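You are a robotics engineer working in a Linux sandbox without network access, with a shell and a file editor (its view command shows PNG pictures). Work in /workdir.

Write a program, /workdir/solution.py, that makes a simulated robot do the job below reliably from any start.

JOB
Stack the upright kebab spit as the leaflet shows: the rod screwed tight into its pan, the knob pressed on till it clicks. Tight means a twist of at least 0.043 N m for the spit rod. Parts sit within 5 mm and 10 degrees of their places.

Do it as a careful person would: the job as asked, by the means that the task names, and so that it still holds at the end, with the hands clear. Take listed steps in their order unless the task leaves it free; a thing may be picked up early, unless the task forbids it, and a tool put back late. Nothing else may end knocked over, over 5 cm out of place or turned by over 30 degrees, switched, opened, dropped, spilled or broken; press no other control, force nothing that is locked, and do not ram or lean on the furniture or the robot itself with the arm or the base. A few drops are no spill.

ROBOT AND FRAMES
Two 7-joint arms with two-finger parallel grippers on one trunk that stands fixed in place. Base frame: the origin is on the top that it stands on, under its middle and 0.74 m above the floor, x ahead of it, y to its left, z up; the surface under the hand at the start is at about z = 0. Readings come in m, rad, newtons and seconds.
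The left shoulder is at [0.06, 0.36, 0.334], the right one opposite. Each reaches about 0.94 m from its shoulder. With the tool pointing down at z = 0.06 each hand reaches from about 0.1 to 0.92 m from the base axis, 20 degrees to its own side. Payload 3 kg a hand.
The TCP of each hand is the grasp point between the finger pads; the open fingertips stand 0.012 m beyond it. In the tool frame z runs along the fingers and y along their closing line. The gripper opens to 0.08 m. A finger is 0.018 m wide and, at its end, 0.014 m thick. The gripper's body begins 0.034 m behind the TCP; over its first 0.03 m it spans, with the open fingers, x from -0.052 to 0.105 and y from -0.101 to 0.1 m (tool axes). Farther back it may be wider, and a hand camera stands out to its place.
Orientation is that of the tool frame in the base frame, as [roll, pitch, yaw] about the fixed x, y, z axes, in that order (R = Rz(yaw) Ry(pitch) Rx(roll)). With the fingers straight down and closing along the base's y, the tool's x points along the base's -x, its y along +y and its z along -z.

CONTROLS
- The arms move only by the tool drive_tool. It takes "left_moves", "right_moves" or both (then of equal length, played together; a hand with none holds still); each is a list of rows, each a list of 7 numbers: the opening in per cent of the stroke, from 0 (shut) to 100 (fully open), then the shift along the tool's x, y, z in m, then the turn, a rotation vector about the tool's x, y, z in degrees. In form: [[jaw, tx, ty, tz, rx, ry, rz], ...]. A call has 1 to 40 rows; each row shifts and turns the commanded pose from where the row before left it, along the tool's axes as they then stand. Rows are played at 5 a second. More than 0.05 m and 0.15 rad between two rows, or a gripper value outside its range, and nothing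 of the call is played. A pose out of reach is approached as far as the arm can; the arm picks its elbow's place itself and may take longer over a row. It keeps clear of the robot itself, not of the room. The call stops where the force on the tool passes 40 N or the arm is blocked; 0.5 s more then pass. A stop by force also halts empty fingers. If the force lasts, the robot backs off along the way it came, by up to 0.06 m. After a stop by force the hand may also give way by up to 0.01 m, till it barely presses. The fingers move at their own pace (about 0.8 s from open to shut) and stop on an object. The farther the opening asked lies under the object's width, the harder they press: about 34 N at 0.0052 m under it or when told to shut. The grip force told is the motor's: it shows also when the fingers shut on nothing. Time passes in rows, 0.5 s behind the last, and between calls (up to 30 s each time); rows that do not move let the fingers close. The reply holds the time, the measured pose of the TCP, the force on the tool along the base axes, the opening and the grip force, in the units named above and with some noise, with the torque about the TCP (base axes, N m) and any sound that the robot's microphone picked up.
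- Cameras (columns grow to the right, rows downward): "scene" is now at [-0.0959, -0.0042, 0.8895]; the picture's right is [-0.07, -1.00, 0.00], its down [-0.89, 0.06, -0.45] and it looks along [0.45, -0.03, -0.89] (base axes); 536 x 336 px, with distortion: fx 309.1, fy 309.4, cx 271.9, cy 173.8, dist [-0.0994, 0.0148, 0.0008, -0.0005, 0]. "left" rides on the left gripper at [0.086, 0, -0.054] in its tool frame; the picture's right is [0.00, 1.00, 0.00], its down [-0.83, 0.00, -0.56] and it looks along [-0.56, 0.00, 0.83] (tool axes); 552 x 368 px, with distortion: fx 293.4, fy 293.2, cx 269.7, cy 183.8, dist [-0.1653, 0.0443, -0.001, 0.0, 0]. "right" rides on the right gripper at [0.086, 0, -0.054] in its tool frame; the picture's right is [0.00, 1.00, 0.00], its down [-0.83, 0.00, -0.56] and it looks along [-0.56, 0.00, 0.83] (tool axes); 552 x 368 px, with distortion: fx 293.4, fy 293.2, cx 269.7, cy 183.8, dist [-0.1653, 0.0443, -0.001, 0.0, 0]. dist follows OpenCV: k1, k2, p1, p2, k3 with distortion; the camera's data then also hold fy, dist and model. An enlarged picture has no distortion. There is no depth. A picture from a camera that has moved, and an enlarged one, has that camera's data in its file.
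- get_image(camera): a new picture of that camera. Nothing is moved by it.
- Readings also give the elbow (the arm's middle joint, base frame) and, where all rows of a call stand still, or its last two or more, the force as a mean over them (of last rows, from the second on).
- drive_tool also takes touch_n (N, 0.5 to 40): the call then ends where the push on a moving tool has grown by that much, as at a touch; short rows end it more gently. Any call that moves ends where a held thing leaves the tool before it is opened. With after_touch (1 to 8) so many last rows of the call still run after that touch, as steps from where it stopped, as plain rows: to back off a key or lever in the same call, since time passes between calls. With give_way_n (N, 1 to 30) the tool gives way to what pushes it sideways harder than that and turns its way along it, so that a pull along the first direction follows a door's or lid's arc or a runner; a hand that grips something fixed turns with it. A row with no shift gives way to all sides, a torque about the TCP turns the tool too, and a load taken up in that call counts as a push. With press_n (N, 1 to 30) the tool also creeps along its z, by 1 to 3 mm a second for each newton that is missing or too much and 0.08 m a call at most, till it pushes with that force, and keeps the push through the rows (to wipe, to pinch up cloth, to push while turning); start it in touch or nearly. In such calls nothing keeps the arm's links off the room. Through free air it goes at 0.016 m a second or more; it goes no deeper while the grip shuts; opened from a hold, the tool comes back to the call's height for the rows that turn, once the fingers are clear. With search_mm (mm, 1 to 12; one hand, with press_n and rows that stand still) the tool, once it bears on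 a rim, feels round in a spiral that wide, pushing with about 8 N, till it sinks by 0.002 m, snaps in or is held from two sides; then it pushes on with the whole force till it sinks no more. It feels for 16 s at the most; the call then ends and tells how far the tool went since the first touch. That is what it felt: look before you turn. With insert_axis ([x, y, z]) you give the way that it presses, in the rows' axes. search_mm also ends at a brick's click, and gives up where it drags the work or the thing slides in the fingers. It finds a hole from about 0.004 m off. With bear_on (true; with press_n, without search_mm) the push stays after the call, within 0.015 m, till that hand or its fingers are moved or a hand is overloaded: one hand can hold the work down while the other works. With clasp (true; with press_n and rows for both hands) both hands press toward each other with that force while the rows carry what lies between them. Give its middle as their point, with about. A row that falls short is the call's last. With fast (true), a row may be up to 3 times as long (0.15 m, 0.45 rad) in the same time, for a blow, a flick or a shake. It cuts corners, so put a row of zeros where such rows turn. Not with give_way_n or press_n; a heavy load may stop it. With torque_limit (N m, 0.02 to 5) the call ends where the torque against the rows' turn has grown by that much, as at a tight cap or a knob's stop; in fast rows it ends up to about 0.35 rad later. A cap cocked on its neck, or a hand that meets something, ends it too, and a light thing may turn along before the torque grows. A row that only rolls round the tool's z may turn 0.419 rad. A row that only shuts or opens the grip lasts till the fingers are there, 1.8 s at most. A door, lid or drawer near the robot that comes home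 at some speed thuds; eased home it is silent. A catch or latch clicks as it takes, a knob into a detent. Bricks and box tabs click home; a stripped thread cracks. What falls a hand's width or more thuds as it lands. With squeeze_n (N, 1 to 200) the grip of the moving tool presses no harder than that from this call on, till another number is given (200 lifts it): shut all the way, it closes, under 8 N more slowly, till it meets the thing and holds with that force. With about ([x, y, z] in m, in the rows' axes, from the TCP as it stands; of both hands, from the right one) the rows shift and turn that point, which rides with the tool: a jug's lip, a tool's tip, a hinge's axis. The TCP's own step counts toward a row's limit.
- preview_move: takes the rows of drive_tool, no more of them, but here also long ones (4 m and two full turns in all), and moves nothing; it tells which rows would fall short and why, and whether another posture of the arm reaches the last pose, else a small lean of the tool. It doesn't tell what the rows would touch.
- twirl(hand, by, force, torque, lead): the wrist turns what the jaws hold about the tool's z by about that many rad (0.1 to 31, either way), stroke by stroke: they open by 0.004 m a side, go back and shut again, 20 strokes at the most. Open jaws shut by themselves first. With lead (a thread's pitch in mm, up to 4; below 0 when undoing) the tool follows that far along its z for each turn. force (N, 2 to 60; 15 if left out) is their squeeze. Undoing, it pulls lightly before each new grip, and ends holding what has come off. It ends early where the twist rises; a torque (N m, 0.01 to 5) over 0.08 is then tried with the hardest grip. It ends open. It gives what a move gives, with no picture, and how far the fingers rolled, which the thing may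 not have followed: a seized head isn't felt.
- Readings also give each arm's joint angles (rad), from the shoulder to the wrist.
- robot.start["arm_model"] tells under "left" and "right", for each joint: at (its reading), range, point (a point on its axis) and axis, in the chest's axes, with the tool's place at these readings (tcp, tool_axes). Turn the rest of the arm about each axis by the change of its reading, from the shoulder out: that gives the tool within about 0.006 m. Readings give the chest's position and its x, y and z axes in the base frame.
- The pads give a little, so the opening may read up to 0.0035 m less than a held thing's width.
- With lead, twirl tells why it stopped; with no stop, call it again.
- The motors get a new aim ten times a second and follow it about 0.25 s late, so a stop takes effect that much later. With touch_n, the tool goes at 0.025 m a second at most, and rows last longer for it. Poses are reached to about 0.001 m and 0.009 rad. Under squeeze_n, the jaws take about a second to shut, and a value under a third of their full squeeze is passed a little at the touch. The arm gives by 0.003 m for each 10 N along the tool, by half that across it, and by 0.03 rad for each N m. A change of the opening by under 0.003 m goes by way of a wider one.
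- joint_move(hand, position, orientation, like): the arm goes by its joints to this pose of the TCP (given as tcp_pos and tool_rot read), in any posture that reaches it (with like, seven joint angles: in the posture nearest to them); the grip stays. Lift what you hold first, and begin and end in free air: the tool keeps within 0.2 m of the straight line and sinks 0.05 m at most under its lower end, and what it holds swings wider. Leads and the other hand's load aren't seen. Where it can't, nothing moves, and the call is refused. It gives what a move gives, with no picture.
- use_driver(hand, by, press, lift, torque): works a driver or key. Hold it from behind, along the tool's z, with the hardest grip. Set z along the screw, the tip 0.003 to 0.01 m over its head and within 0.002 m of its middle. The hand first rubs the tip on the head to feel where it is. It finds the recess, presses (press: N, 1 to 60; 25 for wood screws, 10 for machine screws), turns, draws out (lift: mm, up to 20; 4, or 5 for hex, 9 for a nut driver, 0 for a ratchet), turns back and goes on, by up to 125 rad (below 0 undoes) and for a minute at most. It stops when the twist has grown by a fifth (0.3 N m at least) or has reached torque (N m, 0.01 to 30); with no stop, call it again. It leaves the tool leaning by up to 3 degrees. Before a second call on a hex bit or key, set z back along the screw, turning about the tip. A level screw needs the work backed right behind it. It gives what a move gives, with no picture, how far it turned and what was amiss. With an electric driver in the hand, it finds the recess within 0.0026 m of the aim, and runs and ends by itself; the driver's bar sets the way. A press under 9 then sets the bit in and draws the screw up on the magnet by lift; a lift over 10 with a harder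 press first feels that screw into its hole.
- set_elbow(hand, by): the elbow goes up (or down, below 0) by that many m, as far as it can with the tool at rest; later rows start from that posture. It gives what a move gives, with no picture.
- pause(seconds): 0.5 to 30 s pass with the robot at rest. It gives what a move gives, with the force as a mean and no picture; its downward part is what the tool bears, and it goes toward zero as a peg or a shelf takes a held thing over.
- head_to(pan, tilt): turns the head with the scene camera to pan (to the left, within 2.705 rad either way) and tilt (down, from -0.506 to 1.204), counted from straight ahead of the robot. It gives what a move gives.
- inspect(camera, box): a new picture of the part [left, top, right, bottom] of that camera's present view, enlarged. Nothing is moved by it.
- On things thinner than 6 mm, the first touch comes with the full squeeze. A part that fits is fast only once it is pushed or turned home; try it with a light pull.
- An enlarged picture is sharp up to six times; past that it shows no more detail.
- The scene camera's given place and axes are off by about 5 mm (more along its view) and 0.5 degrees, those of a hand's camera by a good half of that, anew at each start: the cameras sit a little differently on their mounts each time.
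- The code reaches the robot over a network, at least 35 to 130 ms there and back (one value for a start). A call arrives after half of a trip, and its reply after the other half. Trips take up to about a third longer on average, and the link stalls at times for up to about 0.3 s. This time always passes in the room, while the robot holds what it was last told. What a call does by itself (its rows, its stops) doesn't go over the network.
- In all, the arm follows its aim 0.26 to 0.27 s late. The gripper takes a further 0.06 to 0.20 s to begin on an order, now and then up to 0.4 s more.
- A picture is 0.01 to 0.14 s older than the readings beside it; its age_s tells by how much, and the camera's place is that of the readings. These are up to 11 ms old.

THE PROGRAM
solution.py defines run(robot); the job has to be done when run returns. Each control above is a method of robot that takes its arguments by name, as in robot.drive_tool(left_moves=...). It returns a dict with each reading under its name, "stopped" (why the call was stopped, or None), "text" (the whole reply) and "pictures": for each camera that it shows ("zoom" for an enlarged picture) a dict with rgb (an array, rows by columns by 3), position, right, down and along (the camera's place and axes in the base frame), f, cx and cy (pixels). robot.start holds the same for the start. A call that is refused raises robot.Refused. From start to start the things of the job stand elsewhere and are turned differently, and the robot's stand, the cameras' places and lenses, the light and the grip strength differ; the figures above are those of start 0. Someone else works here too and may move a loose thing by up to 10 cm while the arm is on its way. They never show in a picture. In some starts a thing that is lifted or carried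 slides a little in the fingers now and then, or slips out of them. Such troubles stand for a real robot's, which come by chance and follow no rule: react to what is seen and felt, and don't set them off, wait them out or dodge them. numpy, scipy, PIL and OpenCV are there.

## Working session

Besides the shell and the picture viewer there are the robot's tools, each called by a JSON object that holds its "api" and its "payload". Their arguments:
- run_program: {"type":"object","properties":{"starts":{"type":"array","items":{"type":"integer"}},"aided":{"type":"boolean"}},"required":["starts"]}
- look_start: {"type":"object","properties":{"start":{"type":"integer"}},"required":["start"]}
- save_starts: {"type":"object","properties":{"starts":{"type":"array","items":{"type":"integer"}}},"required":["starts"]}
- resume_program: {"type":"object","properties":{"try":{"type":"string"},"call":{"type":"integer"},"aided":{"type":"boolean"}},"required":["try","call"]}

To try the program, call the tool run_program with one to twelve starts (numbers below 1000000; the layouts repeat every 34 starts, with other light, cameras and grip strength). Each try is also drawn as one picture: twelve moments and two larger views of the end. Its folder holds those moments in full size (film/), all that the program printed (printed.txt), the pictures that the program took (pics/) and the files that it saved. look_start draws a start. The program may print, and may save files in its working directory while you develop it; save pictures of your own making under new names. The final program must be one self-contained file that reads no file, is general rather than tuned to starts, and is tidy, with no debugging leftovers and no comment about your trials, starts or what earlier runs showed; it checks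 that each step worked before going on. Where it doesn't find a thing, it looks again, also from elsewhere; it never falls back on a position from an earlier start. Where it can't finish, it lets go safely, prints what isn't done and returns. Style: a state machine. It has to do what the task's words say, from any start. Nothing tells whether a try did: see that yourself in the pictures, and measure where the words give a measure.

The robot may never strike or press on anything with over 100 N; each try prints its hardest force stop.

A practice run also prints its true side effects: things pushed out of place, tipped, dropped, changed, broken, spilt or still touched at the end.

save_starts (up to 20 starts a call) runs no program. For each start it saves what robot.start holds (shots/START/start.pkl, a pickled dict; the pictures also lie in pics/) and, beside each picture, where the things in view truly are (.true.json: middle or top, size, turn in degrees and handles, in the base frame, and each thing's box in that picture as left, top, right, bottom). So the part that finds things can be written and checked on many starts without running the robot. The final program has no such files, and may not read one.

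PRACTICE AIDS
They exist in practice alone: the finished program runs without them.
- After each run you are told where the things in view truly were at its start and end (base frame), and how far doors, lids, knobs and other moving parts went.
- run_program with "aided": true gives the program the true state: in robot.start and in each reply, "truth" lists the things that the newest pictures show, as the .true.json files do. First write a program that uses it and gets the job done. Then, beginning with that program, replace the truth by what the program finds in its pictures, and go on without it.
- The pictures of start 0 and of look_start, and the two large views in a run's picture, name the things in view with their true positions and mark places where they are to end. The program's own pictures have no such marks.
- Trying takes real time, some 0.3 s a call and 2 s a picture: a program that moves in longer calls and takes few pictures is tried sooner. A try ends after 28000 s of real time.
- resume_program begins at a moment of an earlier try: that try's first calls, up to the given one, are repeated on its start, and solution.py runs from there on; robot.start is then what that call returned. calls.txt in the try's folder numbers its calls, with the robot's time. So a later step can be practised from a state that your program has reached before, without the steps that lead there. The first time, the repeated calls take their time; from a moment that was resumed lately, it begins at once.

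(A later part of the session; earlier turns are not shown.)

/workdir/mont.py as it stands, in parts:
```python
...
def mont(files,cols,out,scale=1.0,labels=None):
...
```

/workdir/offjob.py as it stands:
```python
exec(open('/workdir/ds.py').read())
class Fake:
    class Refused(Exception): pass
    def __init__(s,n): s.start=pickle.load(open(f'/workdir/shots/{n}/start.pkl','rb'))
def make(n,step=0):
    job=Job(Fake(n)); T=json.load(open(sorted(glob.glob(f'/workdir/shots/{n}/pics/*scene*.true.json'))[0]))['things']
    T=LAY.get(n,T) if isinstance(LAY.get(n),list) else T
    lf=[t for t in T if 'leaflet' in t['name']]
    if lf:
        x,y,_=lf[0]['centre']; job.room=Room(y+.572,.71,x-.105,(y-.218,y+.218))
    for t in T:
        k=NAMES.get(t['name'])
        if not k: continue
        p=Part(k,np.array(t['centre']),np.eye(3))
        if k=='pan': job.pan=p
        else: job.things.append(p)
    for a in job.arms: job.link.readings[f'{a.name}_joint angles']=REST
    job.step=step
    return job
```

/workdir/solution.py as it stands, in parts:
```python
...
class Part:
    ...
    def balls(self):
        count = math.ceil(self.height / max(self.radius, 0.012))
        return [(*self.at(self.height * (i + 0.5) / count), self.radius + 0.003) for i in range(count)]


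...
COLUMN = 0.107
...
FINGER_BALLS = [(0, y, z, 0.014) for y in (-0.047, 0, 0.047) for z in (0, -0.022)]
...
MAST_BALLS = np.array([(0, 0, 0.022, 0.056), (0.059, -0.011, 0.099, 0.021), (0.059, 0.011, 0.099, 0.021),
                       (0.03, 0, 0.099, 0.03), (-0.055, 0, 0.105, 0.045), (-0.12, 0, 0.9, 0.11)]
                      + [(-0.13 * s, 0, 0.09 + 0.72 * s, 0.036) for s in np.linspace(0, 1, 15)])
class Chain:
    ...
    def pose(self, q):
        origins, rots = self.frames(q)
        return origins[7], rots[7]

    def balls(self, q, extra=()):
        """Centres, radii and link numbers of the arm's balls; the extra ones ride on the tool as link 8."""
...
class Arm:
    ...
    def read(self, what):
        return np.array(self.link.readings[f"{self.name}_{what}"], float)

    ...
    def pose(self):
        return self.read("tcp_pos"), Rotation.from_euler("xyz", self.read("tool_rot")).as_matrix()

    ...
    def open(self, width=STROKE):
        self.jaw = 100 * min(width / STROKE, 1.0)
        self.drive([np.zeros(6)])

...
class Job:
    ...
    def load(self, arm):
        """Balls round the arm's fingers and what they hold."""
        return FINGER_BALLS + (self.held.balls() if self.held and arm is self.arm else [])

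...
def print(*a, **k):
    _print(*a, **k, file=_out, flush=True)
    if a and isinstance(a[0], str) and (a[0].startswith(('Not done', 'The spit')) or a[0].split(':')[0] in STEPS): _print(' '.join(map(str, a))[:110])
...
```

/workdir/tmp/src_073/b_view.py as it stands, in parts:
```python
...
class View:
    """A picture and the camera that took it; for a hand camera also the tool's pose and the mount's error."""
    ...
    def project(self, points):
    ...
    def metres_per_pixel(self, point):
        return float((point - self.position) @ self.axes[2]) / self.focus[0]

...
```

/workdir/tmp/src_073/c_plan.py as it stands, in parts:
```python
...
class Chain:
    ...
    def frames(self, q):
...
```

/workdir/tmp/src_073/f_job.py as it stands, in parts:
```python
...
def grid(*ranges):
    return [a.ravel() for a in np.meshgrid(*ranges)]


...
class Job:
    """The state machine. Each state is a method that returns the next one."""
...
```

```bash
cd /workdir && cp tmp/final_073.py solution.py && cat > t89.py <<'EOF'
exec(open('/workdir/offjob.py').read())
np.set_printoptions(precision=3)
J=make(1020); C={a.name:a.chain for a in J.arms}
def gaps(h,q,qo):
    o='right' if h=='left' else 'left'; c,r,l=C[h].balls(q,FINGER_BALLS); co,ro,lo=C[o].balls(qo,FINGER_BALLS); out={}
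    def g(a,ra,la,b,rb,lb):
        d=np.linalg.norm(a[:,None]-b,axis=-1)-ra[:,None]-rb; i,j=np.unravel_index(d.argmin(),d.shape); return f'{d[i,j]*1000:.0f}({la[i]}-{lb[j]})'
    m=l>=2
    out['mast']=g(c[m],r[m],l[m],MAST_BALLS[:,:3],MAST_BALLS[:,3],range(99))
    out['other']=g(c[m],r[m],l[m],co,ro,lo)
    for n,(a,b) in dict(own1=(l>=6,l<=2),own2=(l==5,l<=1),own3=(l>=7,np.isin(l,(3,4))),own4=(l>=7,l==5),own5=(l==5,l==2)).items(): out[n]=g(c[a],r[a],l[a],c[b],r[b],l[b])
    off=c-C[h].shoulder; col=np.hypot(np.hypot(off[:,0],off[:,1]),np.maximum(off[:,2]+.03,0))-r-COLUMN; k=(l>=5)&(l<8); out['col']=f'{col[k].min()*1000:.0f}({l[k][col[k].argmin()]})'
    return ' '.join(f'{k}={v}' for k,v in out.items() if int(v.split('(')[0])<45)
if __name__=='__main__':
  for run in sys.argv[1:]:
    print('==',run)
    for m in pickle.load(open(f'runs/{run}/moves.pkl','rb')):
        h=m['args'].get('hand') or ('left' if 'left_moves' in m['args'] else 'right'); i=h=='right'
        if m.get('refused'):
            q=np.array(m['args']['like']); print(m['t'],m['state'],h,'REFUSED from',m['before'][i],gaps(h,m['before'][i],m['before'][1-i]),'\n      to',q,gaps(h,q,m['before'][1-i]),'| mid',gaps(h,(q+m['before'][i])/2,m['before'][1-i]))
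        elif 'blocked' in (m['stopped'] or ''):
            print(m['t'],m['state'],h,m['control'],'BLOCKED from',m['before'][i],C[h].pose(m['before'][i])[0],gaps(h,m['before'][i],m['before'][1-i]),'\n      at',m['after'][i],C[h].pose(m['after'][i])[0],gaps(h,m['after'][i],m['after'][1-i]),m['force'][i])
EOF
python3 t89.py 076_start2067 076_start2069 076_start2001 076_start2068; grep -h "HIGH" runs/076*/log.txt; grep -B7 -A1 "do not get down" runs/076_start2068/log.txt | cut -c1-220; grep -B4 "knob: it is not" runs/076_start206[79]/log.txt -h | cut -c1-200
```

```text
== 076_start2067
55.0 calibrate left REFUSED from [ 2.225  0.314 -1.449  2.854 -2.224 -0.396 -1.147] own4=18(7-5) 
      to [ 2.009 -0.307 -1.442  2.907 -1.607  0.296 -1.447] own4=13(8-5) | mid own4=17(8-5)
55.0 calibrate left REFUSED from [ 2.225  0.314 -1.449  2.854 -2.224 -0.396 -1.147] own4=18(7-5) 
      to [ 2.117  0.004 -1.446  2.88  -1.916 -0.05  -1.297] own4=17(8-5) | mid own4=18(7-5)
58.2 calibrate left REFUSED from [ 1.969  0.075 -1.243  2.81  -2.155 -0.112 -0.979] own4=18(7-5) 
      to [ 2.009 -0.307 -1.442  2.907 -1.607  0.296 -1.447] own4=13(8-5) | mid own4=18(7-5)
58.2 calibrate left REFUSED from [ 1.969  0.075 -1.243  2.81  -2.155 -0.112 -0.979] own4=18(7-5) 
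      to [ 1.989 -0.116 -1.343  2.858 -1.881  0.092 -1.213] own4=18(7-5) | mid own4=18(7-5)
60.1 calibrate left REFUSED from [ 2.18   0.073 -1.443  2.744 -2.26  -0.08  -0.688] own4=18(7-5) 
      to [ 2.009 -0.307 -1.442  2.907 -1.607  0.296 -1.447] own4=13(8-5) | mid own4=18(7-5)
61.6 calibrate left REFUSED from [ 2.091 -0.096 -1.435  2.822 -1.932  0.091 -1.059] own4=18(7-5) 
      to [ 2.009 -0.307 -1.442  2.907 -1.607  0.296 -1.447] own4=13(8-5) | mid own4=18(7-5)
63.2 calibrate left REFUSED from [ 2.234  0.269 -1.597  2.806 -1.792 -0.248 -1.04 ] own4=18(7-5) 
      to [ 1.792 -0.928 -1.435  2.959 -0.991  0.987 -1.748] own4=6(8-5) | mid own4=14(8-5)
63.2 calibrate left REFUSED from [ 2.234  0.269 -1.597  2.806 -1.792 -0.248 -1.04 ] own4=18(7-5) 
      to [ 2.013 -0.329 -1.516  2.883 -1.391  0.37  -1.394] own4=14(8-5) | mid own4=18(7-5)
63.2 calibrate left REFUSED from [ 2.234  0.269 -1.597  2.806 -1.792 -0.248 -1.04 ] own4=18(7-5) 
      to [ 2.124 -0.03  -1.557  2.844 -1.592  0.061 -1.217] own4=18(7-5) | mid own4=18(7-5)
65.4 calibrate left REFUSED from [ 2.051  0.267 -1.452  2.775 -1.731 -0.211 -0.948] own4=18(7-5) 
      to [ 2.013 -0.329 -1.516  2.883 -1.391  0.37  -1.394] own4=14(8-5) | mid own4=18(7-5)
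66.8 calibrate left REFUSED from [ 2.    -0.009 -1.452  2.827 -1.555  0.056 -1.169] own4=18(7-5) 
      to [ 2.013 -0.329 -1.516  2.883 -1.391  0.37  -1.394] own4=14(8-5) | mid own4=18(8-5)
68.9 calibrate left REFUSED from [ 1.682 -0.099 -1.134  2.92  -1.134  0.154 -1.543] own4=10(8-5) 
      to [ 1.792 -0.928 -1.435  2.959 -0.991  0.987 -1.748] own4=6(8-5) | mid own4=8(8-5)
70.5 calibrate left REFUSED from [ 1.71  -0.48  -1.251  2.946 -1.019  0.538 -1.676] own4=7(8-5) 
      to [ 1.792 -0.928 -1.435  2.959 -0.991  0.987 -1.748] own4=6(8-5) | mid own4=7(8-5)
71.8 calibrate left REFUSED from [ 1.735 -0.668 -1.319  2.958 -0.97   0.731 -1.735] own4=6(8-5) 
      to [ 1.792 -0.928 -1.435  2.959 -0.991  0.987 -1.748] own4=6(8-5) | mid own4=6(8-5)
73.7 calibrate left REFUSED from [ 1.744 -0.757 -1.349  2.981 -0.838  0.848 -1.859] own4=5(8-5) 
      to [ 2.386 -1.07  -1.472  2.974 -1.356  1.354 -3.048] mast=28(7-2) own4=18(7-5) | mid own4=13(8-5)
73.7 calibrate left REFUSED from [ 1.744 -0.757 -1.349  2.981 -0.838  0.848 -1.859] own4=5(8-5) 
      to [ 2.065 -0.913 -1.411  2.977 -1.097  1.101 -2.453] own4=13(8-5) | mid own4=6(8-5)
73.7 calibrate left REFUSED from [ 1.744 -0.757 -1.349  2.981 -0.838  0.848 -1.859] own4=5(8-5) 
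      to [ 1.904 -0.835 -1.38   2.979 -0.968  0.975 -2.156] own4=6(8-5) | mid own4=5(8-5)
76.8 calibrate left REFUSED from [ 1.888 -0.785 -1.337  2.981 -0.909  0.942 -2.187] own4=7(8-5) 
      to [ 2.065 -0.913 -1.411  2.977 -1.097  1.101 -2.453] own4=13(8-5) | mid own4=9(8-5)
79.4 calibrate left REFUSED from [ 1.967 -0.665 -1.255  3.007 -0.901  0.887 -2.585] own4=17(8-5) 
      to [ 2.386 -1.07  -1.472  2.974 -1.356  1.354 -3.048] mast=28(7-2) own4=18(7-5) | mid own4=18(7-5)
79.4 calibrate left REFUSED from [ 1.967 -0.665 -1.255  3.007 -0.901  0.887 -2.585] own4=17(8-5) 
      to [ 2.176 -0.867 -1.364  2.99  -1.129  1.121 -2.816] own4=18(7-5) | mid own4=18(7-5)
82.2 calibrate left REFUSED from [ 2.063 -0.632 -1.194  3.014 -0.948  0.906 -2.939] own4=18(7-5) 
      to [ 2.386 -1.07  -1.472  2.974 -1.356  1.354 -3.048] mast=28(7-2) own4=18(7-5) | mid own4=18(7-5)
82.2 calibrate left REFUSED from [ 2.063 -0.632 -1.194  3.014 -0.948  0.906 -2.939] own4=18(7-5) 
      to [ 2.224 -0.851 -1.333  2.994 -1.152  1.13  -2.993] own4=18(7-5) | mid own4=18(7-5)
84.3 calibrate left REFUSED from [ 2.089 -0.623 -1.15   3.021 -0.977  0.918 -3.108] own1=44(6-2) own4=18(7-5) 
      to [ 2.386 -1.07  -1.472  2.974 -1.356  1.354 -3.048] mast=28(7-2) own4=18(7-5) | mid own1=44(6-2) own4=18(7-5)
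147.7 carry left REFUSED from [ 0.082 -0.318  0.077  2.854 -1.513  0.117 -1.124] own4=18(7-5) 
      to [ 0.382 -0.285  0.373  2.859 -2.657 -0.482 -1.248] own4=18(7-5) col=40(7) | mid own4=18(7-5)
611.1 carry right REFUSED from [ 0.003  0.367  1.316  2.798  2.152 -0.429 -2.99 ] own4=18(7-5) col=41(7) 
      to [ 0.302 -0.06   0.55   2.411  0.796  0.256 -1.869] own4=18(7-5) | mid own4=18(7-5)
== 076_start2069
524.4 grasp left REFUSED from [ 0.967 -0.084  0.148  2.8    0.351  0.312  0.771] own4=10(8-5) 
      to [-0.294  0.236  0.993  2.937 -0.73  -0.037 -0.177] own4=18(7-5) | mid own4=18(7-5)
526.3 grasp left REFUSED from [ 0.374  0.073  0.538  2.869 -0.166  0.138  0.278] own4=18(7-5) 
      to [-0.294  0.236  0.993  2.937 -0.73  -0.037 -0.177] own4=18(7-5) | mid own4=18(7-5)
527.8 grasp left REFUSED from [ 0.044  0.15   0.768  2.902 -0.428  0.056  0.038] own4=18(7-5) 
      to [-0.294  0.236  0.993  2.937 -0.73  -0.037 -0.177] own4=18(7-5) | mid own4=18(7-5)
530.1 grasp left REFUSED from [-0.264  0.229  0.99   2.955 -0.597 -0.061 -0.284] own4=18(7-5) 
      to [-0.148  0.346  1.058  2.916 -0.942 -0.012 -0.453] mast=28(8-2) own4=18(7-5) | mid own4=18(7-5)
530.1 grasp left drive_tool BLOCKED from [-0.264  0.229  0.99   2.955 -0.597 -0.061 -0.284] [0.233 0.068 0.078] own4=18(7-5) 
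      at [-0.267  0.23   0.991  2.955 -0.6   -0.061 -0.286] [0.233 0.069 0.078] own4=18(7-5) [0.7, 0.4, 0.3]
551.5 grasp left REFUSED from [0.276 0.012 1.061 2.742 0.386 0.574 0.642] mast=24(8-1) own4=14(8-5) 
      to [-0.294  0.236  0.993  2.937 -0.73  -0.036 -0.177] own4=18(7-5) | mid own4=18(7-5)
553.9 grasp left REFUSED from [-0.017  0.12   1.038  2.841 -0.157  0.267  0.222] own4=18(7-5) 
      to [-0.294  0.236  0.993  2.937 -0.73  -0.036 -0.177] own4=18(7-5) | mid own4=18(7-5)
555.2 grasp left REFUSED from [-0.152  0.171  1.019  2.894 -0.415  0.11   0.002] own4=18(7-5) 
      to [-0.294  0.236  0.993  2.937 -0.73  -0.036 -0.177] own4=18(7-5) | mid own4=18(7-5)
557.4 grasp left REFUSED from [-0.307  0.225  1.038  2.951 -0.593 -0.037 -0.281] own4=18(7-5) 
      to [-0.147  0.346  1.057  2.916 -0.941 -0.011 -0.453] mast=28(8-2) own4=18(7-5) | mid own4=18(7-5)
557.4 grasp left drive_tool BLOCKED from [-0.307  0.225  1.038  2.951 -0.593 -0.037 -0.281] [0.235 0.068 0.08 ] own4=18(7-5) 
      at [-0.304  0.229  1.035  2.951 -0.597 -0.042 -0.288] [0.234 0.067 0.08 ] own4=18(7-5) [-0.1, -0.1, 0.4]
== 076_start2001
519.0 grasp left REFUSED from [ 0.853 -0.093  0.258  2.791  0.377  0.323  0.745] own4=11(8-5) 
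      to [-0.298  0.235  0.996  2.937 -0.73  -0.036 -0.177] own4=18(7-5) | mid own4=18(7-5)
520.7 grasp left REFUSED from [ 0.295  0.068  0.609  2.862 -0.195  0.147  0.298] own4=18(7-5) 
      to [-0.298  0.235  0.996  2.937 -0.73  -0.036 -0.177] own4=18(7-5) | mid own4=18(7-5)
522.0 grasp left REFUSED from [ 0.003  0.152  0.805  2.901 -0.429  0.056  0.035] own4=18(7-5) 
      to [-0.298  0.235  0.996  2.937 -0.73  -0.036 -0.177] own4=18(7-5) | mid own4=18(7-5)
524.3 grasp left REFUSED from [-0.272  0.222  1.     2.95  -0.613 -0.052 -0.267] own4=18(7-5) 
      to [-0.151  0.345  1.061  2.918 -0.941 -0.011 -0.453] mast=28(8-2) own4=18(7-5) | mid own4=18(7-5)
524.3 grasp left drive_tool BLOCKED from [-0.272  0.222  1.     2.95  -0.613 -0.052 -0.267] [0.235 0.067 0.08 ] own4=18(7-5) 
      at [-0.271  0.223  1.004  2.951 -0.616 -0.052 -0.269] [0.233 0.067 0.08 ] own4=18(7-5) [0.5, -0.7, -0.2]
== 076_start2068
277.9 examine left REFUSED from [ 0.48   0.592  0.684  1.703 -0.246  0.901 -1.808] own4=6(8-5) 
      to [ 1.113  1.073  0.349  1.018 -0.343  1.102 -1.348] own4=16(8-5) | mid own4=9(8-5)
279.3 examine left REFUSED from [ 0.792  0.836  0.524  1.358 -0.305  1.005 -1.573] own4=9(8-5) 
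      to [ 1.113  1.073  0.349  1.018 -0.343  1.102 -1.348] own4=16(8-5) | mid own4=12(8-5)
294.2 grasp left REFUSED from [ 0.963  0.888  0.278  1.056 -0.368  1.086 -1.059] own4=18(7-5) 
      to [ 1.062  1.19   0.529  0.918 -0.54   1.147 -2.148] own4=6(8-5) | mid own4=9(8-5)
295.8 grasp left REFUSED from [ 1.018  1.035  0.391  0.993 -0.443  1.11  -1.611] own4=9(8-5) 
      to [ 1.062  1.19   0.529  0.918 -0.54   1.147 -2.148] own4=6(8-5) | mid own4=5(8-5)
297.0 grasp left REFUSED from [ 1.047  1.108  0.445  0.955 -0.475  1.127 -1.885] own4=5(8-5) 
      to [ 1.062  1.19   0.529  0.918 -0.54   1.147 -2.148] own4=6(8-5) | mid own4=5(8-5)
326.9 examine left REFUSED from [ 0.845  0.545  0.03   1.239 -0.178  1.002  0.389] own4=18(7-5) 
      to [ 1.082  1.107  0.425  0.98  -0.42   1.13  -1.148] own4=18(7-5) | mid own4=18(7-5)
328.7 examine left REFUSED from [ 0.958  0.831  0.237  1.103 -0.307  1.072 -0.38 ] own4=18(7-5) 
      to [ 1.082  1.107  0.425  0.98  -0.42   1.13  -1.148] own4=18(7-5) | mid own4=18(7-5)
330.9 examine left REFUSED from [ 1.023  0.974  0.33   1.033 -0.361  1.107 -0.761] own4=18(7-5) 
      to [ 1.082  1.107  0.425  0.98  -0.42   1.13  -1.148] own4=18(7-5) | mid own4=18(7-5)
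      fit_loose onion [ 0.2467 -0.4039  0.007 ] tilt 0.0 s=[0.89 0.92] err [-0.3  0.1  0. ] tilt 0
  HOVER onion left lean=0 cost=3.2 z=0.0150
    REFUSED grasp joint_move was refused: it found no way there; nothing moved [0.24666872805849696, -0.4039475018478296, 0.08504180177554344]
    REFUSED grasp joint_move was refused: it found no way there; nothing moved [0.24666872805849696, -0.4039475018478296, 0.08504180177554344]
    REFUSED grasp joint_move was refused: it found no way there; nothing moved [0.24666872805849696, -0.4039475018478296, 0.08504180177554344]
      fit_loose onion [ 0.2466 -0.404   0.0072] tilt 0.0 s=[0.88 0.92 0.92] err [-0.4  0.   0.2] tilt 0
    [grasp] drive_tool t=305.9 p=[ 0.2479 -0.4052  0.0223] F=[-0.5 -0.2  0.5] w=0.0726  stopped in row 5 (left hand): TOUCH []
onion: the fingers do not get down to it
308s recover onion left pics=25 cpu=0.0
798s verify knob right pics=93 cpu=0.3
      fit_loose knob [0.432  0.0625 0.0149] tilt 0.0 s=[0.79 0.75] err [ 1.  -0.5 -0.1] tilt 0
  HOVER knob right lean=0 cost=1.4 z=0.0190
      fit_loose knob [0.432  0.0624 0.015 ] tilt 0.0 s=[0.79 0.75 0.21] err [68.   0.4 -0. ] tilt 0
knob: it is not where it seemed to be
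--
667s verify knob right pics=92 cpu=0.2
      fit_loose knob [0.3581 0.0801 0.0154] tilt 0.0 s=[0.77 0.79] err [-0.9 -0.9  0.4] tilt 0
  HOVER knob right lean=0 cost=1.5 z=0.0190
      fit_loose knob [0.3581 0.0801 0.0154] tilt 0.0 s=[0.77 0.78 0.19] err [-53.9   2.1   0.4] tilt 0
knob: it is not where it seemed to be
```

```bash
cd /workdir && cat > t90.py <<'EOF'
__name__='x'; exec(open('/workdir/t89.py').read())
D=[]
for f in sorted(glob.glob('runs/*/moves.pkl')):
    for m in pickle.load(open(f,'rb')):
        if m['control']!='joint_move': continue
        h=m['args']['hand']; i=h=='right'; D.append((h,np.array(m['args']['like']),m['before'][i],m['before'][1-i],bool(m.get('refused')),f[5:18],m['t']))
def show(d):
    h,q=d[:2]; o,r=C[h].frames(q); s=C[h].shoulder; fl=o[7]-r[7][:,2]*.1
    print('REF' if d[4] else 'ok ',d[5][-4:],d[6],h[0],'q4 %.2f q5 %.2f q6 %.2f'%tuple(q[3:6]),'elb',o[4].round(2),'wr',o[5].round(3),'fl',fl.round(3),'tcp',o[7].round(3),'| wr-sh %.3f wr-ax %.3f fl-ax %.3f'%(np.linalg.norm(o[5]-s),np.linalg.norm((o[5]-s)[:2]),np.linalg.norm((fl-s)[:2])))
if len(sys.argv)>1:
  seen=set()
  for d in sorted(D,key=lambda d:(d[4],d[1][3])):
    k=tuple(d[1].round(1))+(d[4],)
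    if k in seen or d[1][3]<2.84: continue
    seen.add(k); show(d)
EOF
python3 t90.py 1
```

```text
ok  2067 117.2 l q4 2.84 q5 2.40 q6 -0.46 elb [0.17 0.33 0.64] wr [0.149 0.099 0.321] fl [0.179 0.182 0.214] tcp [0.179 0.182 0.114] | wr-sh 0.276 wr-ax 0.276 fl-ax 0.214
ok  2069 543.3 l q4 2.85 q5 0.02 q6 0.32 elb [0.07 0.29 0.65] wr [0.116 0.094 0.314] fl [0.136 0.008 0.207] tcp [0.136 0.008 0.107] | wr-sh 0.273 wr-ax 0.272 fl-ax 0.360
ok  2067 132.0 l q4 2.85 q5 -0.34 q6 0.71 elb [0.02 0.37 0.66] wr [0.299 0.472 0.4  ] fl [0.375 0.499 0.287] tcp [0.365 0.511 0.188] | wr-sh 0.272 wr-ax 0.264 fl-ax 0.344
ok  2067 52.6 l q4 2.85 q5 -2.22 q6 -0.40 elb [0.06 0.22 0.63] wr [0.259 0.179 0.297] fl [0.172 0.17  0.19 ] tcp [0.172 0.17  0.09 ] | wr-sh 0.272 wr-ax 0.269 fl-ax 0.220
ok  2067 145.2 l q4 2.86 q5 -1.51 q6 0.12 elb [0.04 0.36 0.66] wr [0.322 0.318 0.391] fl [0.381 0.235 0.296] tcp [0.438 0.24  0.214] | wr-sh 0.272 wr-ax 0.266 fl-ax 0.344
ok  2067 147.7 l q4 2.86 q5 -2.09 q6 -0.18 elb [0.04 0.35 0.66] wr [0.299 0.242 0.384] fl [0.267 0.163 0.275] tcp [0.304 0.134 0.187] | wr-sh 0.271 wr-ax 0.267 fl-ax 0.286
ok  2067 149.5 l q4 2.86 q5 -2.66 q6 -0.48 elb [0.03 0.34 0.66] wr [0.254 0.176 0.376] fl [0.171 0.187 0.265] tcp [0.172 0.171 0.167] | wr-sh 0.270 wr-ax 0.267 fl-ax 0.206
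ok  2067 479.2 r q4 2.86 q5 -0.07 q6 0.31 elb [ 0.09 -0.29  0.65] wr [ 0.129 -0.1    0.311] fl [ 0.146 -0.013  0.204] tcp [ 0.146 -0.013  0.104] | wr-sh 0.270 wr-ax 0.269 fl-ax 0.357
ok  2001 519.0 l q4 2.86 q5 -0.18 q6 0.14 elb [0.13 0.29 0.64] wr [0.222 0.151 0.288] fl [0.268 0.066 0.188] tcp [0.272 0.059 0.089] | wr-sh 0.269 wr-ax 0.265 fl-ax 0.360
ok  2069 519.1 l q4 2.86 q5 0.82 q6 0.34 elb [0.07 0.29 0.65] wr [0.103 0.095 0.317] fl [0.15  0.029 0.204] tcp [0.127 0.016 0.108] | wr-sh 0.269 wr-ax 0.268 fl-ax 0.343
ok  2069 624.4 r q4 2.87 q5 -0.04 q6 0.30 elb [ 0.13 -0.37  0.65] wr [ 0.323 -0.399  0.311] fl [ 0.411 -0.408  0.204] tcp [ 0.411 -0.408  0.104] | wr-sh 0.267 wr-ax 0.266 fl-ax 0.354
ok  2069 513.9 l q4 2.87 q5 0.05 q6 0.32 elb [0.07 0.29 0.65] wr [0.115 0.101 0.314] fl [0.137 0.016 0.207] tcp [0.137 0.016 0.107] | wr-sh 0.266 wr-ax 0.265 fl-ax 0.353
ok  2067 644.0 l q4 2.87 q5 -0.19 q6 0.86 elb [-0.05  0.35  0.64] wr [0.267 0.479 0.45 ] fl [0.35  0.507 0.343] tcp [0.35  0.507 0.243] | wr-sh 0.266 wr-ax 0.239 fl-ax 0.326
ok  2001 509.2 l q4 2.88 q5 0.03 q6 0.32 elb [0.07 0.29 0.65] wr [0.112 0.101 0.314] fl [0.132 0.016 0.207] tcp [0.132 0.016 0.107] | wr-sh 0.264 wr-ax 0.264 fl-ax 0.352
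ok  2068 66.0 l q4 2.88 q5 0.02 q6 0.62 elb [0.02 0.36 0.66] wr [0.31  0.305 0.395] fl [0.397 0.288 0.288] tcp [0.397 0.288 0.188] | wr-sh 0.263 wr-ax 0.256 fl-ax 0.344
ok  2069 553.9 l q4 2.89 q5 -0.44 q6 0.12 elb [0.17 0.31 0.64] wr [0.22  0.163 0.275] fl [0.241 0.067 0.177] tcp [0.237 0.057 0.078] | wr-sh 0.261 wr-ax 0.254 fl-ax 0.344
ok  2001 541.8 l q4 2.89 q5 -0.00 q6 0.31 elb [0.07 0.3  0.65] wr [0.113 0.106 0.314] fl [0.13  0.02  0.207] tcp [0.13  0.02  0.107] | wr-sh 0.260 wr-ax 0.259 fl-ax 0.347
ok  2067 95.1 l q4 2.89 q5 0.34 q6 1.16 elb [0.01 0.39 0.65] wr [0.239 0.188 0.409] fl [0.251 0.155 0.275] tcp [0.202 0.164 0.189] | wr-sh 0.259 wr-ax 0.248 fl-ax 0.280
ok  2001 520.7 l q4 2.90 q5 -0.46 q6 0.06 elb [0.16 0.3  0.64] wr [0.23  0.177 0.271] fl [0.257 0.081 0.174] tcp [0.257 0.069 0.075] | wr-sh 0.257 wr-ax 0.249 fl-ax 0.342
ok  2069 526.3 l q4 2.90 q5 -0.45 q6 0.05 elb [0.17 0.3  0.64] wr [0.228 0.178 0.269] fl [0.256 0.082 0.172] tcp [0.255 0.071 0.073] | wr-sh 0.256 wr-ax 0.248 fl-ax 0.340
ok  2069 631.0 r q4 2.91 q5 0.00 q6 0.22 elb [ 0.15 -0.37  0.65] wr [ 0.31  -0.392  0.292] fl [ 0.397 -0.403  0.185] tcp [ 0.397 -0.403  0.085] | wr-sh 0.255 wr-ax 0.252 fl-ax 0.340
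ok  2001 599.5 r q4 2.91 q5 0.00 q6 0.22 elb [ 0.15 -0.37  0.65] wr [ 0.309 -0.392  0.293] fl [ 0.396 -0.404  0.186] tcp [ 0.396 -0.404  0.086] | wr-sh 0.255 wr-ax 0.251 fl-ax 0.339
ok  2067 725.6 l q4 2.91 q5 0.70 q6 0.90 elb [0.18 0.29 0.63] wr [0.285 0.472 0.297] fl [0.28  0.505 0.162] tcp [0.246 0.47  0.075] | wr-sh 0.254 wr-ax 0.251 fl-ax 0.263
ok  2067 731.8 l q4 2.92 q5 -1.09 q6 1.91 elb [0.32 0.55 0.38] wr [0.207 0.176 0.424] fl [0.169 0.136 0.297] tcp [0.174 0.167 0.202] | wr-sh 0.252 wr-ax 0.236 fl-ax 0.249
ok  2001 593.8 r q4 2.92 q5 0.00 q6 0.29 elb [ 0.12 -0.37  0.65] wr [ 0.307 -0.397  0.311] fl [ 0.394 -0.411  0.204] tcp [ 0.394 -0.411  0.104] | wr-sh 0.251 wr-ax 0.250 fl-ax 0.338
ok  2067 471.6 r q4 2.92 q5 0.19 q6 0.29 elb [ 0.1  -0.33  0.66] wr [ 0.18 -0.14  0.32] fl [ 0.227 -0.062  0.216] tcp [ 0.219 -0.052  0.117] | wr-sh 0.251 wr-ax 0.251 fl-ax 0.342
ok  2067 589.2 r q4 2.92 q5 0.02 q6 0.59 elb [ 0.08 -0.32  0.66] wr [ 0.182 -0.143  0.32 ] fl [ 0.211 -0.094  0.194] tcp [ 0.198 -0.116  0.097] | wr-sh 0.249 wr-ax 0.249 fl-ax 0.306
ok  2069 627.9 r q4 2.93 q5 0.01 q6 0.29 elb [ 0.12 -0.37  0.66] wr [ 0.304 -0.401  0.311] fl [ 0.39  -0.417  0.204] tcp [ 0.39  -0.417  0.104] | wr-sh 0.248 wr-ax 0.247 fl-ax 0.335
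ok  2067 553.3 l q4 2.93 q5 -0.87 q6 1.57 elb [0.26 0.57 0.49] wr [0.21  0.185 0.425] fl [0.18  0.137 0.299] tcp [0.174 0.167 0.204] | wr-sh 0.248 wr-ax 0.231 fl-ax 0.253
ok  2001 538.7 l q4 2.94 q5 0.20 q6 0.29 elb [0.08 0.34 0.66] wr [0.159 0.136 0.332] fl [0.206 0.052 0.233] tcp [0.204 0.04  0.134] | wr-sh 0.245 wr-ax 0.245 fl-ax 0.341
ok  2067 686.9 l q4 2.94 q5 -0.50 q6 0.79 elb [0.1  0.38 0.66] wr [0.261 0.5   0.323] fl [0.284 0.526 0.189] tcp [0.234 0.535 0.102] | wr-sh 0.245 wr-ax 0.244 fl-ax 0.278
ok  2067 68.9 l q4 2.94 q5 -1.06 q6 0.57 elb [0.16 0.48 0.62] wr [0.274 0.242 0.329] fl [0.289 0.153 0.225] tcp [0.294 0.15  0.125] | wr-sh 0.244 wr-ax 0.244 fl-ax 0.309
ok  2068 472.5 l q4 2.94 q5 0.91 q6 0.65 elb [0.06 0.15 0.58] wr [0.292 0.295 0.3  ] fl [0.354 0.364 0.197] tcp [0.341 0.387 0.1  ] | wr-sh 0.244 wr-ax 0.241 fl-ax 0.294
ok  2001 596.1 r q4 2.95 q5 0.06 q6 0.29 elb [ 0.11 -0.36  0.66] wr [ 0.298 -0.395  0.311] fl [ 0.384 -0.412  0.204] tcp [ 0.384 -0.412  0.104] | wr-sh 0.242 wr-ax 0.241 fl-ax 0.329
ok  2067 109.5 l q4 2.95 q5 -0.54 q6 0.76 elb [0.13 0.39 0.65] wr [0.159 0.14  0.35 ] fl [0.158 0.083 0.224] tcp [0.162 0.108 0.127] | wr-sh 0.241 wr-ax 0.241 fl-ax 0.294
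ok  2067 710.6 l q4 2.95 q5 0.91 q6 0.84 elb [0.2  0.25 0.61] wr [0.252 0.503 0.308] fl [0.239 0.564 0.184] tcp [0.221 0.541 0.089] | wr-sh 0.240 wr-ax 0.239 fl-ax 0.271
ok  2067 70.5 l q4 2.95 q5 -1.00 q6 0.76 elb [0.17 0.53 0.59] wr [0.273 0.25  0.333] fl [0.28  0.162 0.227] tcp [0.27  0.16  0.127] | wr-sh 0.240 wr-ax 0.240 fl-ax 0.296
ok  2067 712.0 l q4 2.98 q5 0.93 q6 0.86 elb [0.21 0.25 0.6 ] wr [0.238 0.505 0.304] fl [0.218 0.565 0.181] tcp [0.198 0.541 0.086] | wr-sh 0.231 wr-ax 0.230 fl-ax 0.258
REF 2067 63.2 l q4 2.84 q5 -1.59 q6 0.06 elb [0.13 0.32 0.65] wr [0.291 0.212 0.307] fl [0.272 0.124 0.202] tcp [0.298 0.111 0.106] | wr-sh 0.275 wr-ax 0.274 fl-ax 0.317
REF 2067 58.2 l q4 2.86 q5 -1.88 q6 0.09 elb [0.14 0.34 0.65] wr [0.274 0.195 0.312] fl [0.231 0.119 0.204] tcp [0.256 0.097 0.11 ] | wr-sh 0.271 wr-ax 0.270 fl-ax 0.296
REF 2067 147.7 l q4 2.86 q5 -2.66 q6 -0.48 elb [0.03 0.34 0.66] wr [0.254 0.176 0.376] fl [0.171 0.187 0.265] tcp [0.172 0.171 0.167] | wr-sh 0.270 wr-ax 0.267 fl-ax 0.206
REF 2067 55.0 l q4 2.88 q5 -1.92 q6 -0.05 elb [0.12 0.31 0.65] wr [0.265 0.198 0.3  ] fl [0.207 0.132 0.193] tcp [0.223 0.113 0.096] | wr-sh 0.264 wr-ax 0.261 fl-ax 0.272
REF 2067 63.2 l q4 2.88 q5 -1.39 q6 0.37 elb [0.18 0.41 0.63] wr [0.285 0.227 0.306] fl [0.284 0.135 0.202] tcp [0.303 0.129 0.104] | wr-sh 0.263 wr-ax 0.261 fl-ax 0.318
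REF 2067 55.0 l q4 2.91 q5 -1.61 q6 0.30 elb [0.17 0.4  0.64] wr [0.269 0.216 0.307] fl [0.249 0.124 0.205] tcp [0.272 0.11  0.109] | wr-sh 0.255 wr-ax 0.254 fl-ax 0.302
REF 2069 557.4 l q4 2.92 q5 -0.94 q6 -0.01 elb [0.21 0.31 0.62] wr [0.192 0.161 0.255] fl [0.152 0.053 0.178] tcp [0.132 0.029 0.083] | wr-sh 0.252 wr-ax 0.239 fl-ax 0.321
REF 2001 524.3 l q4 2.92 q5 -0.94 q6 -0.01 elb [0.21 0.31 0.62] wr [0.192 0.161 0.255] fl [0.152 0.053 0.178] tcp [0.132 0.03  0.083] | wr-sh 0.251 wr-ax 0.239 fl-ax 0.320
REF 2001 519.0 l q4 2.94 q5 -0.73 q6 -0.04 elb [0.19 0.33 0.63] wr [0.232 0.201 0.261] fl [0.24  0.091 0.177] tcp [0.234 0.068 0.08 ] | wr-sh 0.245 wr-ax 0.234 fl-ax 0.324
REF 2067 63.2 l q4 2.96 q5 -0.99 q6 0.99 elb [0.19 0.58 0.53] wr [0.273 0.254 0.331] fl [0.26  0.168 0.224] tcp [0.235 0.168 0.127] | wr-sh 0.238 wr-ax 0.238 fl-ax 0.278
REF 2067 73.7 l q4 2.97 q5 -1.36 q6 1.35 elb [0.32 0.49 0.49] wr [0.177 0.158 0.33 ] fl [0.141 0.113 0.204] tcp [0.154 0.135 0.108] | wr-sh 0.233 wr-ax 0.233 fl-ax 0.260
REF 2067 73.7 l q4 2.98 q5 -1.10 q6 1.10 elb [0.25 0.53 0.54] wr [0.228 0.2   0.332] fl [0.197 0.135 0.214] tcp [0.185 0.153 0.117] | wr-sh 0.232 wr-ax 0.232 fl-ax 0.264
REF 2067 73.7 l q4 2.98 q5 -0.97 q6 0.97 elb [0.21 0.54 0.56] wr [0.248 0.225 0.332] fl [0.228 0.149 0.219] tcp [0.206 0.16  0.121] | wr-sh 0.231 wr-ax 0.231 fl-ax 0.269
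REF 2067 79.4 l q4 2.99 q5 -1.13 q6 1.12 elb [0.26 0.5  0.55] wr [0.199 0.18  0.336] fl [0.168 0.125 0.213] tcp [0.166 0.148 0.115] | wr-sh 0.228 wr-ax 0.228 fl-ax 0.259
REF 2067 82.2 l q4 2.99 q5 -1.15 q6 1.13 elb [0.26 0.49 0.56] wr [0.186 0.172 0.339] fl [0.155 0.119 0.214] tcp [0.161 0.142 0.117] | wr-sh 0.227 wr-ax 0.227 fl-ax 0.259
```

```bash
cd /workdir && cat > t91.py <<'EOF'
import sys; sys.argv=sys.argv[:1]; exec(open('/workdir/t90.py').read())
def feats(h,q,qo):
    o='right' if h=='left' else 'left'; c,r,l=C[h].balls(q,FINGER_BALLS); co,ro,lo=C[o].balls(qo,FINGER_BALLS); F={}
    d=np.linalg.norm(c[:,None]-c,axis=-1)-r[:,None]-r
    off=c-C[h].shoulder
    for i in range(4,9):
        for j in range(0,min(i-1,5)): F[f'{i}-{j}']=d[np.ix_(l==i,l==j)].min()
        for top in (-.03,0,.05,.1): F[f'{i}-axis{top}']=(np.hypot(np.hypot(off[:,0],off[:,1]),np.maximum(off[:,2]-top,0))-r)[l==i].min()
    F['other']=(np.linalg.norm(c[:,None]-co,axis=-1)-r[:,None]-ro).min()
    off=c-C[o].shoulder; F['oaxis']=(np.hypot(np.hypot(off[:,0],off[:,1]),np.maximum(off[:,2],0))-r).min()
    return F
FF=[feats(d[0],d[1],d[3]) for d in D]; y=np.array([d[4] for d in D]); fold=np.array([d[1][3]>2.2 for d in D]); print(len(D),y.sum(),(y&fold).sum())
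res=[]
for k in FF[0]:
    x=np.array([f[k] for f in FF]); res.append(min((int(((x[fold]<=t)!=y[fold]).sum()),round(float(t),3)) for t in x[y&fold])+(k,))
print(sorted(res)[:8])
k=sorted(res)[0][2]; x=np.array([f[k] for f in FF])
print(k,'ref',np.sort(x[y&fold]).round(3)); print('ok',np.sort(x[~y])[:40].round(3))
for k in ('other','oaxis'):
    x=np.array([f[k] for f in FF]); print(k,'ref',np.sort(x[y&~fold]).round(3),'ok',np.sort(x[~y])[:15].round(3))
EOF
python3 t91.py
```

```text
561 45 37
[(15, 0.339, '4-0'), (16, 0.182, '6-axis-0.03'), (17, 0.182, '6-axis0'), (18, 0.228, '4-axis-0.03'), (19, 0.182, '6-axis0.05'), (19, 0.182, '6-axis0.1'), (22, 0.245, '6-3'), (24, 0.208, '4-axis0')]
4-0 ref [0.309 0.309 0.309 0.309 0.325 0.325 0.325 0.325 0.326 0.326 0.331 0.333 0.333 0.335 0.335 0.335 0.339 0.339 0.339 0.339 0.339 0.339 0.339 0.339 0.339 0.36  0.36  0.36  0.36
 0.362 0.362 0.362 0.364 0.371 0.371 0.391 0.452]
ok [0.303 0.329 0.333 0.338 0.34  0.34  0.34  0.345 0.345 0.345 0.346 0.347 0.349 0.351 0.351 0.351 0.352 0.353 0.354 0.357 0.358 0.358 0.359 0.359 0.359 0.36  0.36  0.361 0.362
 0.362 0.363 0.363 0.363 0.364 0.364 0.364 0.365 0.365 0.365 0.366]
other ref [0.07  0.07  0.07  0.074 0.074 0.075 0.075 0.075] ok [0.023 0.024 0.027 0.028 0.029 0.034 0.036 0.037 0.038 0.041 0.042 0.045 0.046 0.046 0.046]
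oaxis ref [0.127 0.127 0.127 0.132 0.132 0.132 0.137 0.137] ok [0.123 0.123 0.125 0.126 0.129 0.13  0.131 0.133 0.135 0.136 0.136 0.137 0.137 0.138 0.139]
```

```bash
cd /workdir && cat > t92.py <<'EOF'
import sys; sys.argv=sys.argv[:1]; exec(open('/workdir/t90.py').read())
U={}
for d in D:
    if d[1][3]>2.2: k=(d[0],)+tuple(d[1].round(2)); U[k]=(d[0],d[1],d[4] and U.get(k,(0,0,True))[2])
U=list(U.values()); y=np.array([u[2] for u in U]); print(len(U),y.sum())
G=np.stack(grid(np.arange(-.12,.121,.02),np.arange(-.12,.121,.02),np.arange(-.26,.11,.02)),-1)
for link in (4,5,6,7):
    P=np.array([(lambda o,r: o[link]+G@r[link].T-C[u[0]].shoulder)(*C[u[0]].frames(u[1])) for u in U])
    for top in (-.2,-.1,-.05,0,.05):
        X=np.hypot(np.hypot(P[...,0],P[...,1]),np.maximum(P[...,2]-top,0)); o=np.argsort(X,0); Y=y[o]
        err=np.cumsum(~Y,0)+y.sum()-np.cumsum(Y,0); i,j=np.unravel_index(err.argmin(),err.shape)
        print(link,top,err.min(),(err.min(0)==err.min()).sum(),G[j].round(2),X[o[i,j],j].round(3))
EOF
python3 t92.py
```

```text
328 14
4 -0.2 8 40 [-0.12  0.04  0.1 ] 0.479
4 -0.1 8 113 [-0.12  0.04  0.06] 0.429
4 -0.05 8 108 [-0.12  0.06  0.06] 0.392
4 0 9 725 [-0.12 -0.12 -0.1 ] 0.488
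4 0.05 11 2 [ 0.   -0.12  0.1 ] 0.226
5 -0.2 0 3 [ 0.   -0.06 -0.12] 0.326
5 -0.1 0 1 [ 0.   -0.08 -0.1 ] 0.225
5 -0.05 2 25 [ 0.   -0.1   0.06] 0.199
5 0 1 1 [ 0.   -0.1   0.04] 0.196
5 0.05 2 3 [ 0.   -0.08  0.08] 0.222
6 -0.2 2 2 [ 0.   -0.1   0.06] 0.219
6 -0.1 1 1 [-0.02 -0.06  0.02] 0.226
6 -0.05 2 8 [ 0.   -0.08 -0.02] 0.193
6 0 3 6 [ 0.   -0.04 -0.02] 0.227
6 0.05 3 2 [ 0.   -0.08 -0.04] 0.19
7 -0.2 9 2 [-0.12 -0.06 -0.1 ] 0.198
7 -0.1 9 1 [-0.1  -0.02 -0.16] 0.228
7 -0.05 10 23 [-0.12 -0.06 -0.12] 0.168
7 0 10 29 [-0.12 -0.06 -0.12] 0.168
7 0.05 10 28 [-0.12 -0.06 -0.12] 0.168
```

```bash
cd /workdir && cat > t93.py <<'EOF'
exec(open('/workdir/offjob.py').read())
ims=[]
COL={1:(255,0,0),2:(255,255,0),3:(0,255,0),4:(0,255,255),5:(0,0,255),6:(255,0,255)}
for n in map(int,sys.argv[2:]):
    job=Job(Fake(n)); p=job.link.readings['pictures']['scene']; v=View(p,np.ones(3)); S=1.5
    im=cv2.resize(np.ascontiguousarray(p['rgb'][...,::-1]),None,fx=S,fy=S,interpolation=cv2.INTER_CUBIC)
    for a in job.arms:
        for c,r,l in zip(*a.chain.balls(a.posture)):
            if str(l) in sys.argv[1]: cv2.circle(im,tuple(int(u) for u in (v.project(c)+.5)*S),int(r/v.metres_per_pixel(c)*S*.93),COL[l],1)
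    ims.append(im)
mont(ims,2,'tmp/overlay.png')
EOF
python3 t93.py 5 1020 1021 1023 1025
```

```text
(no output)
```

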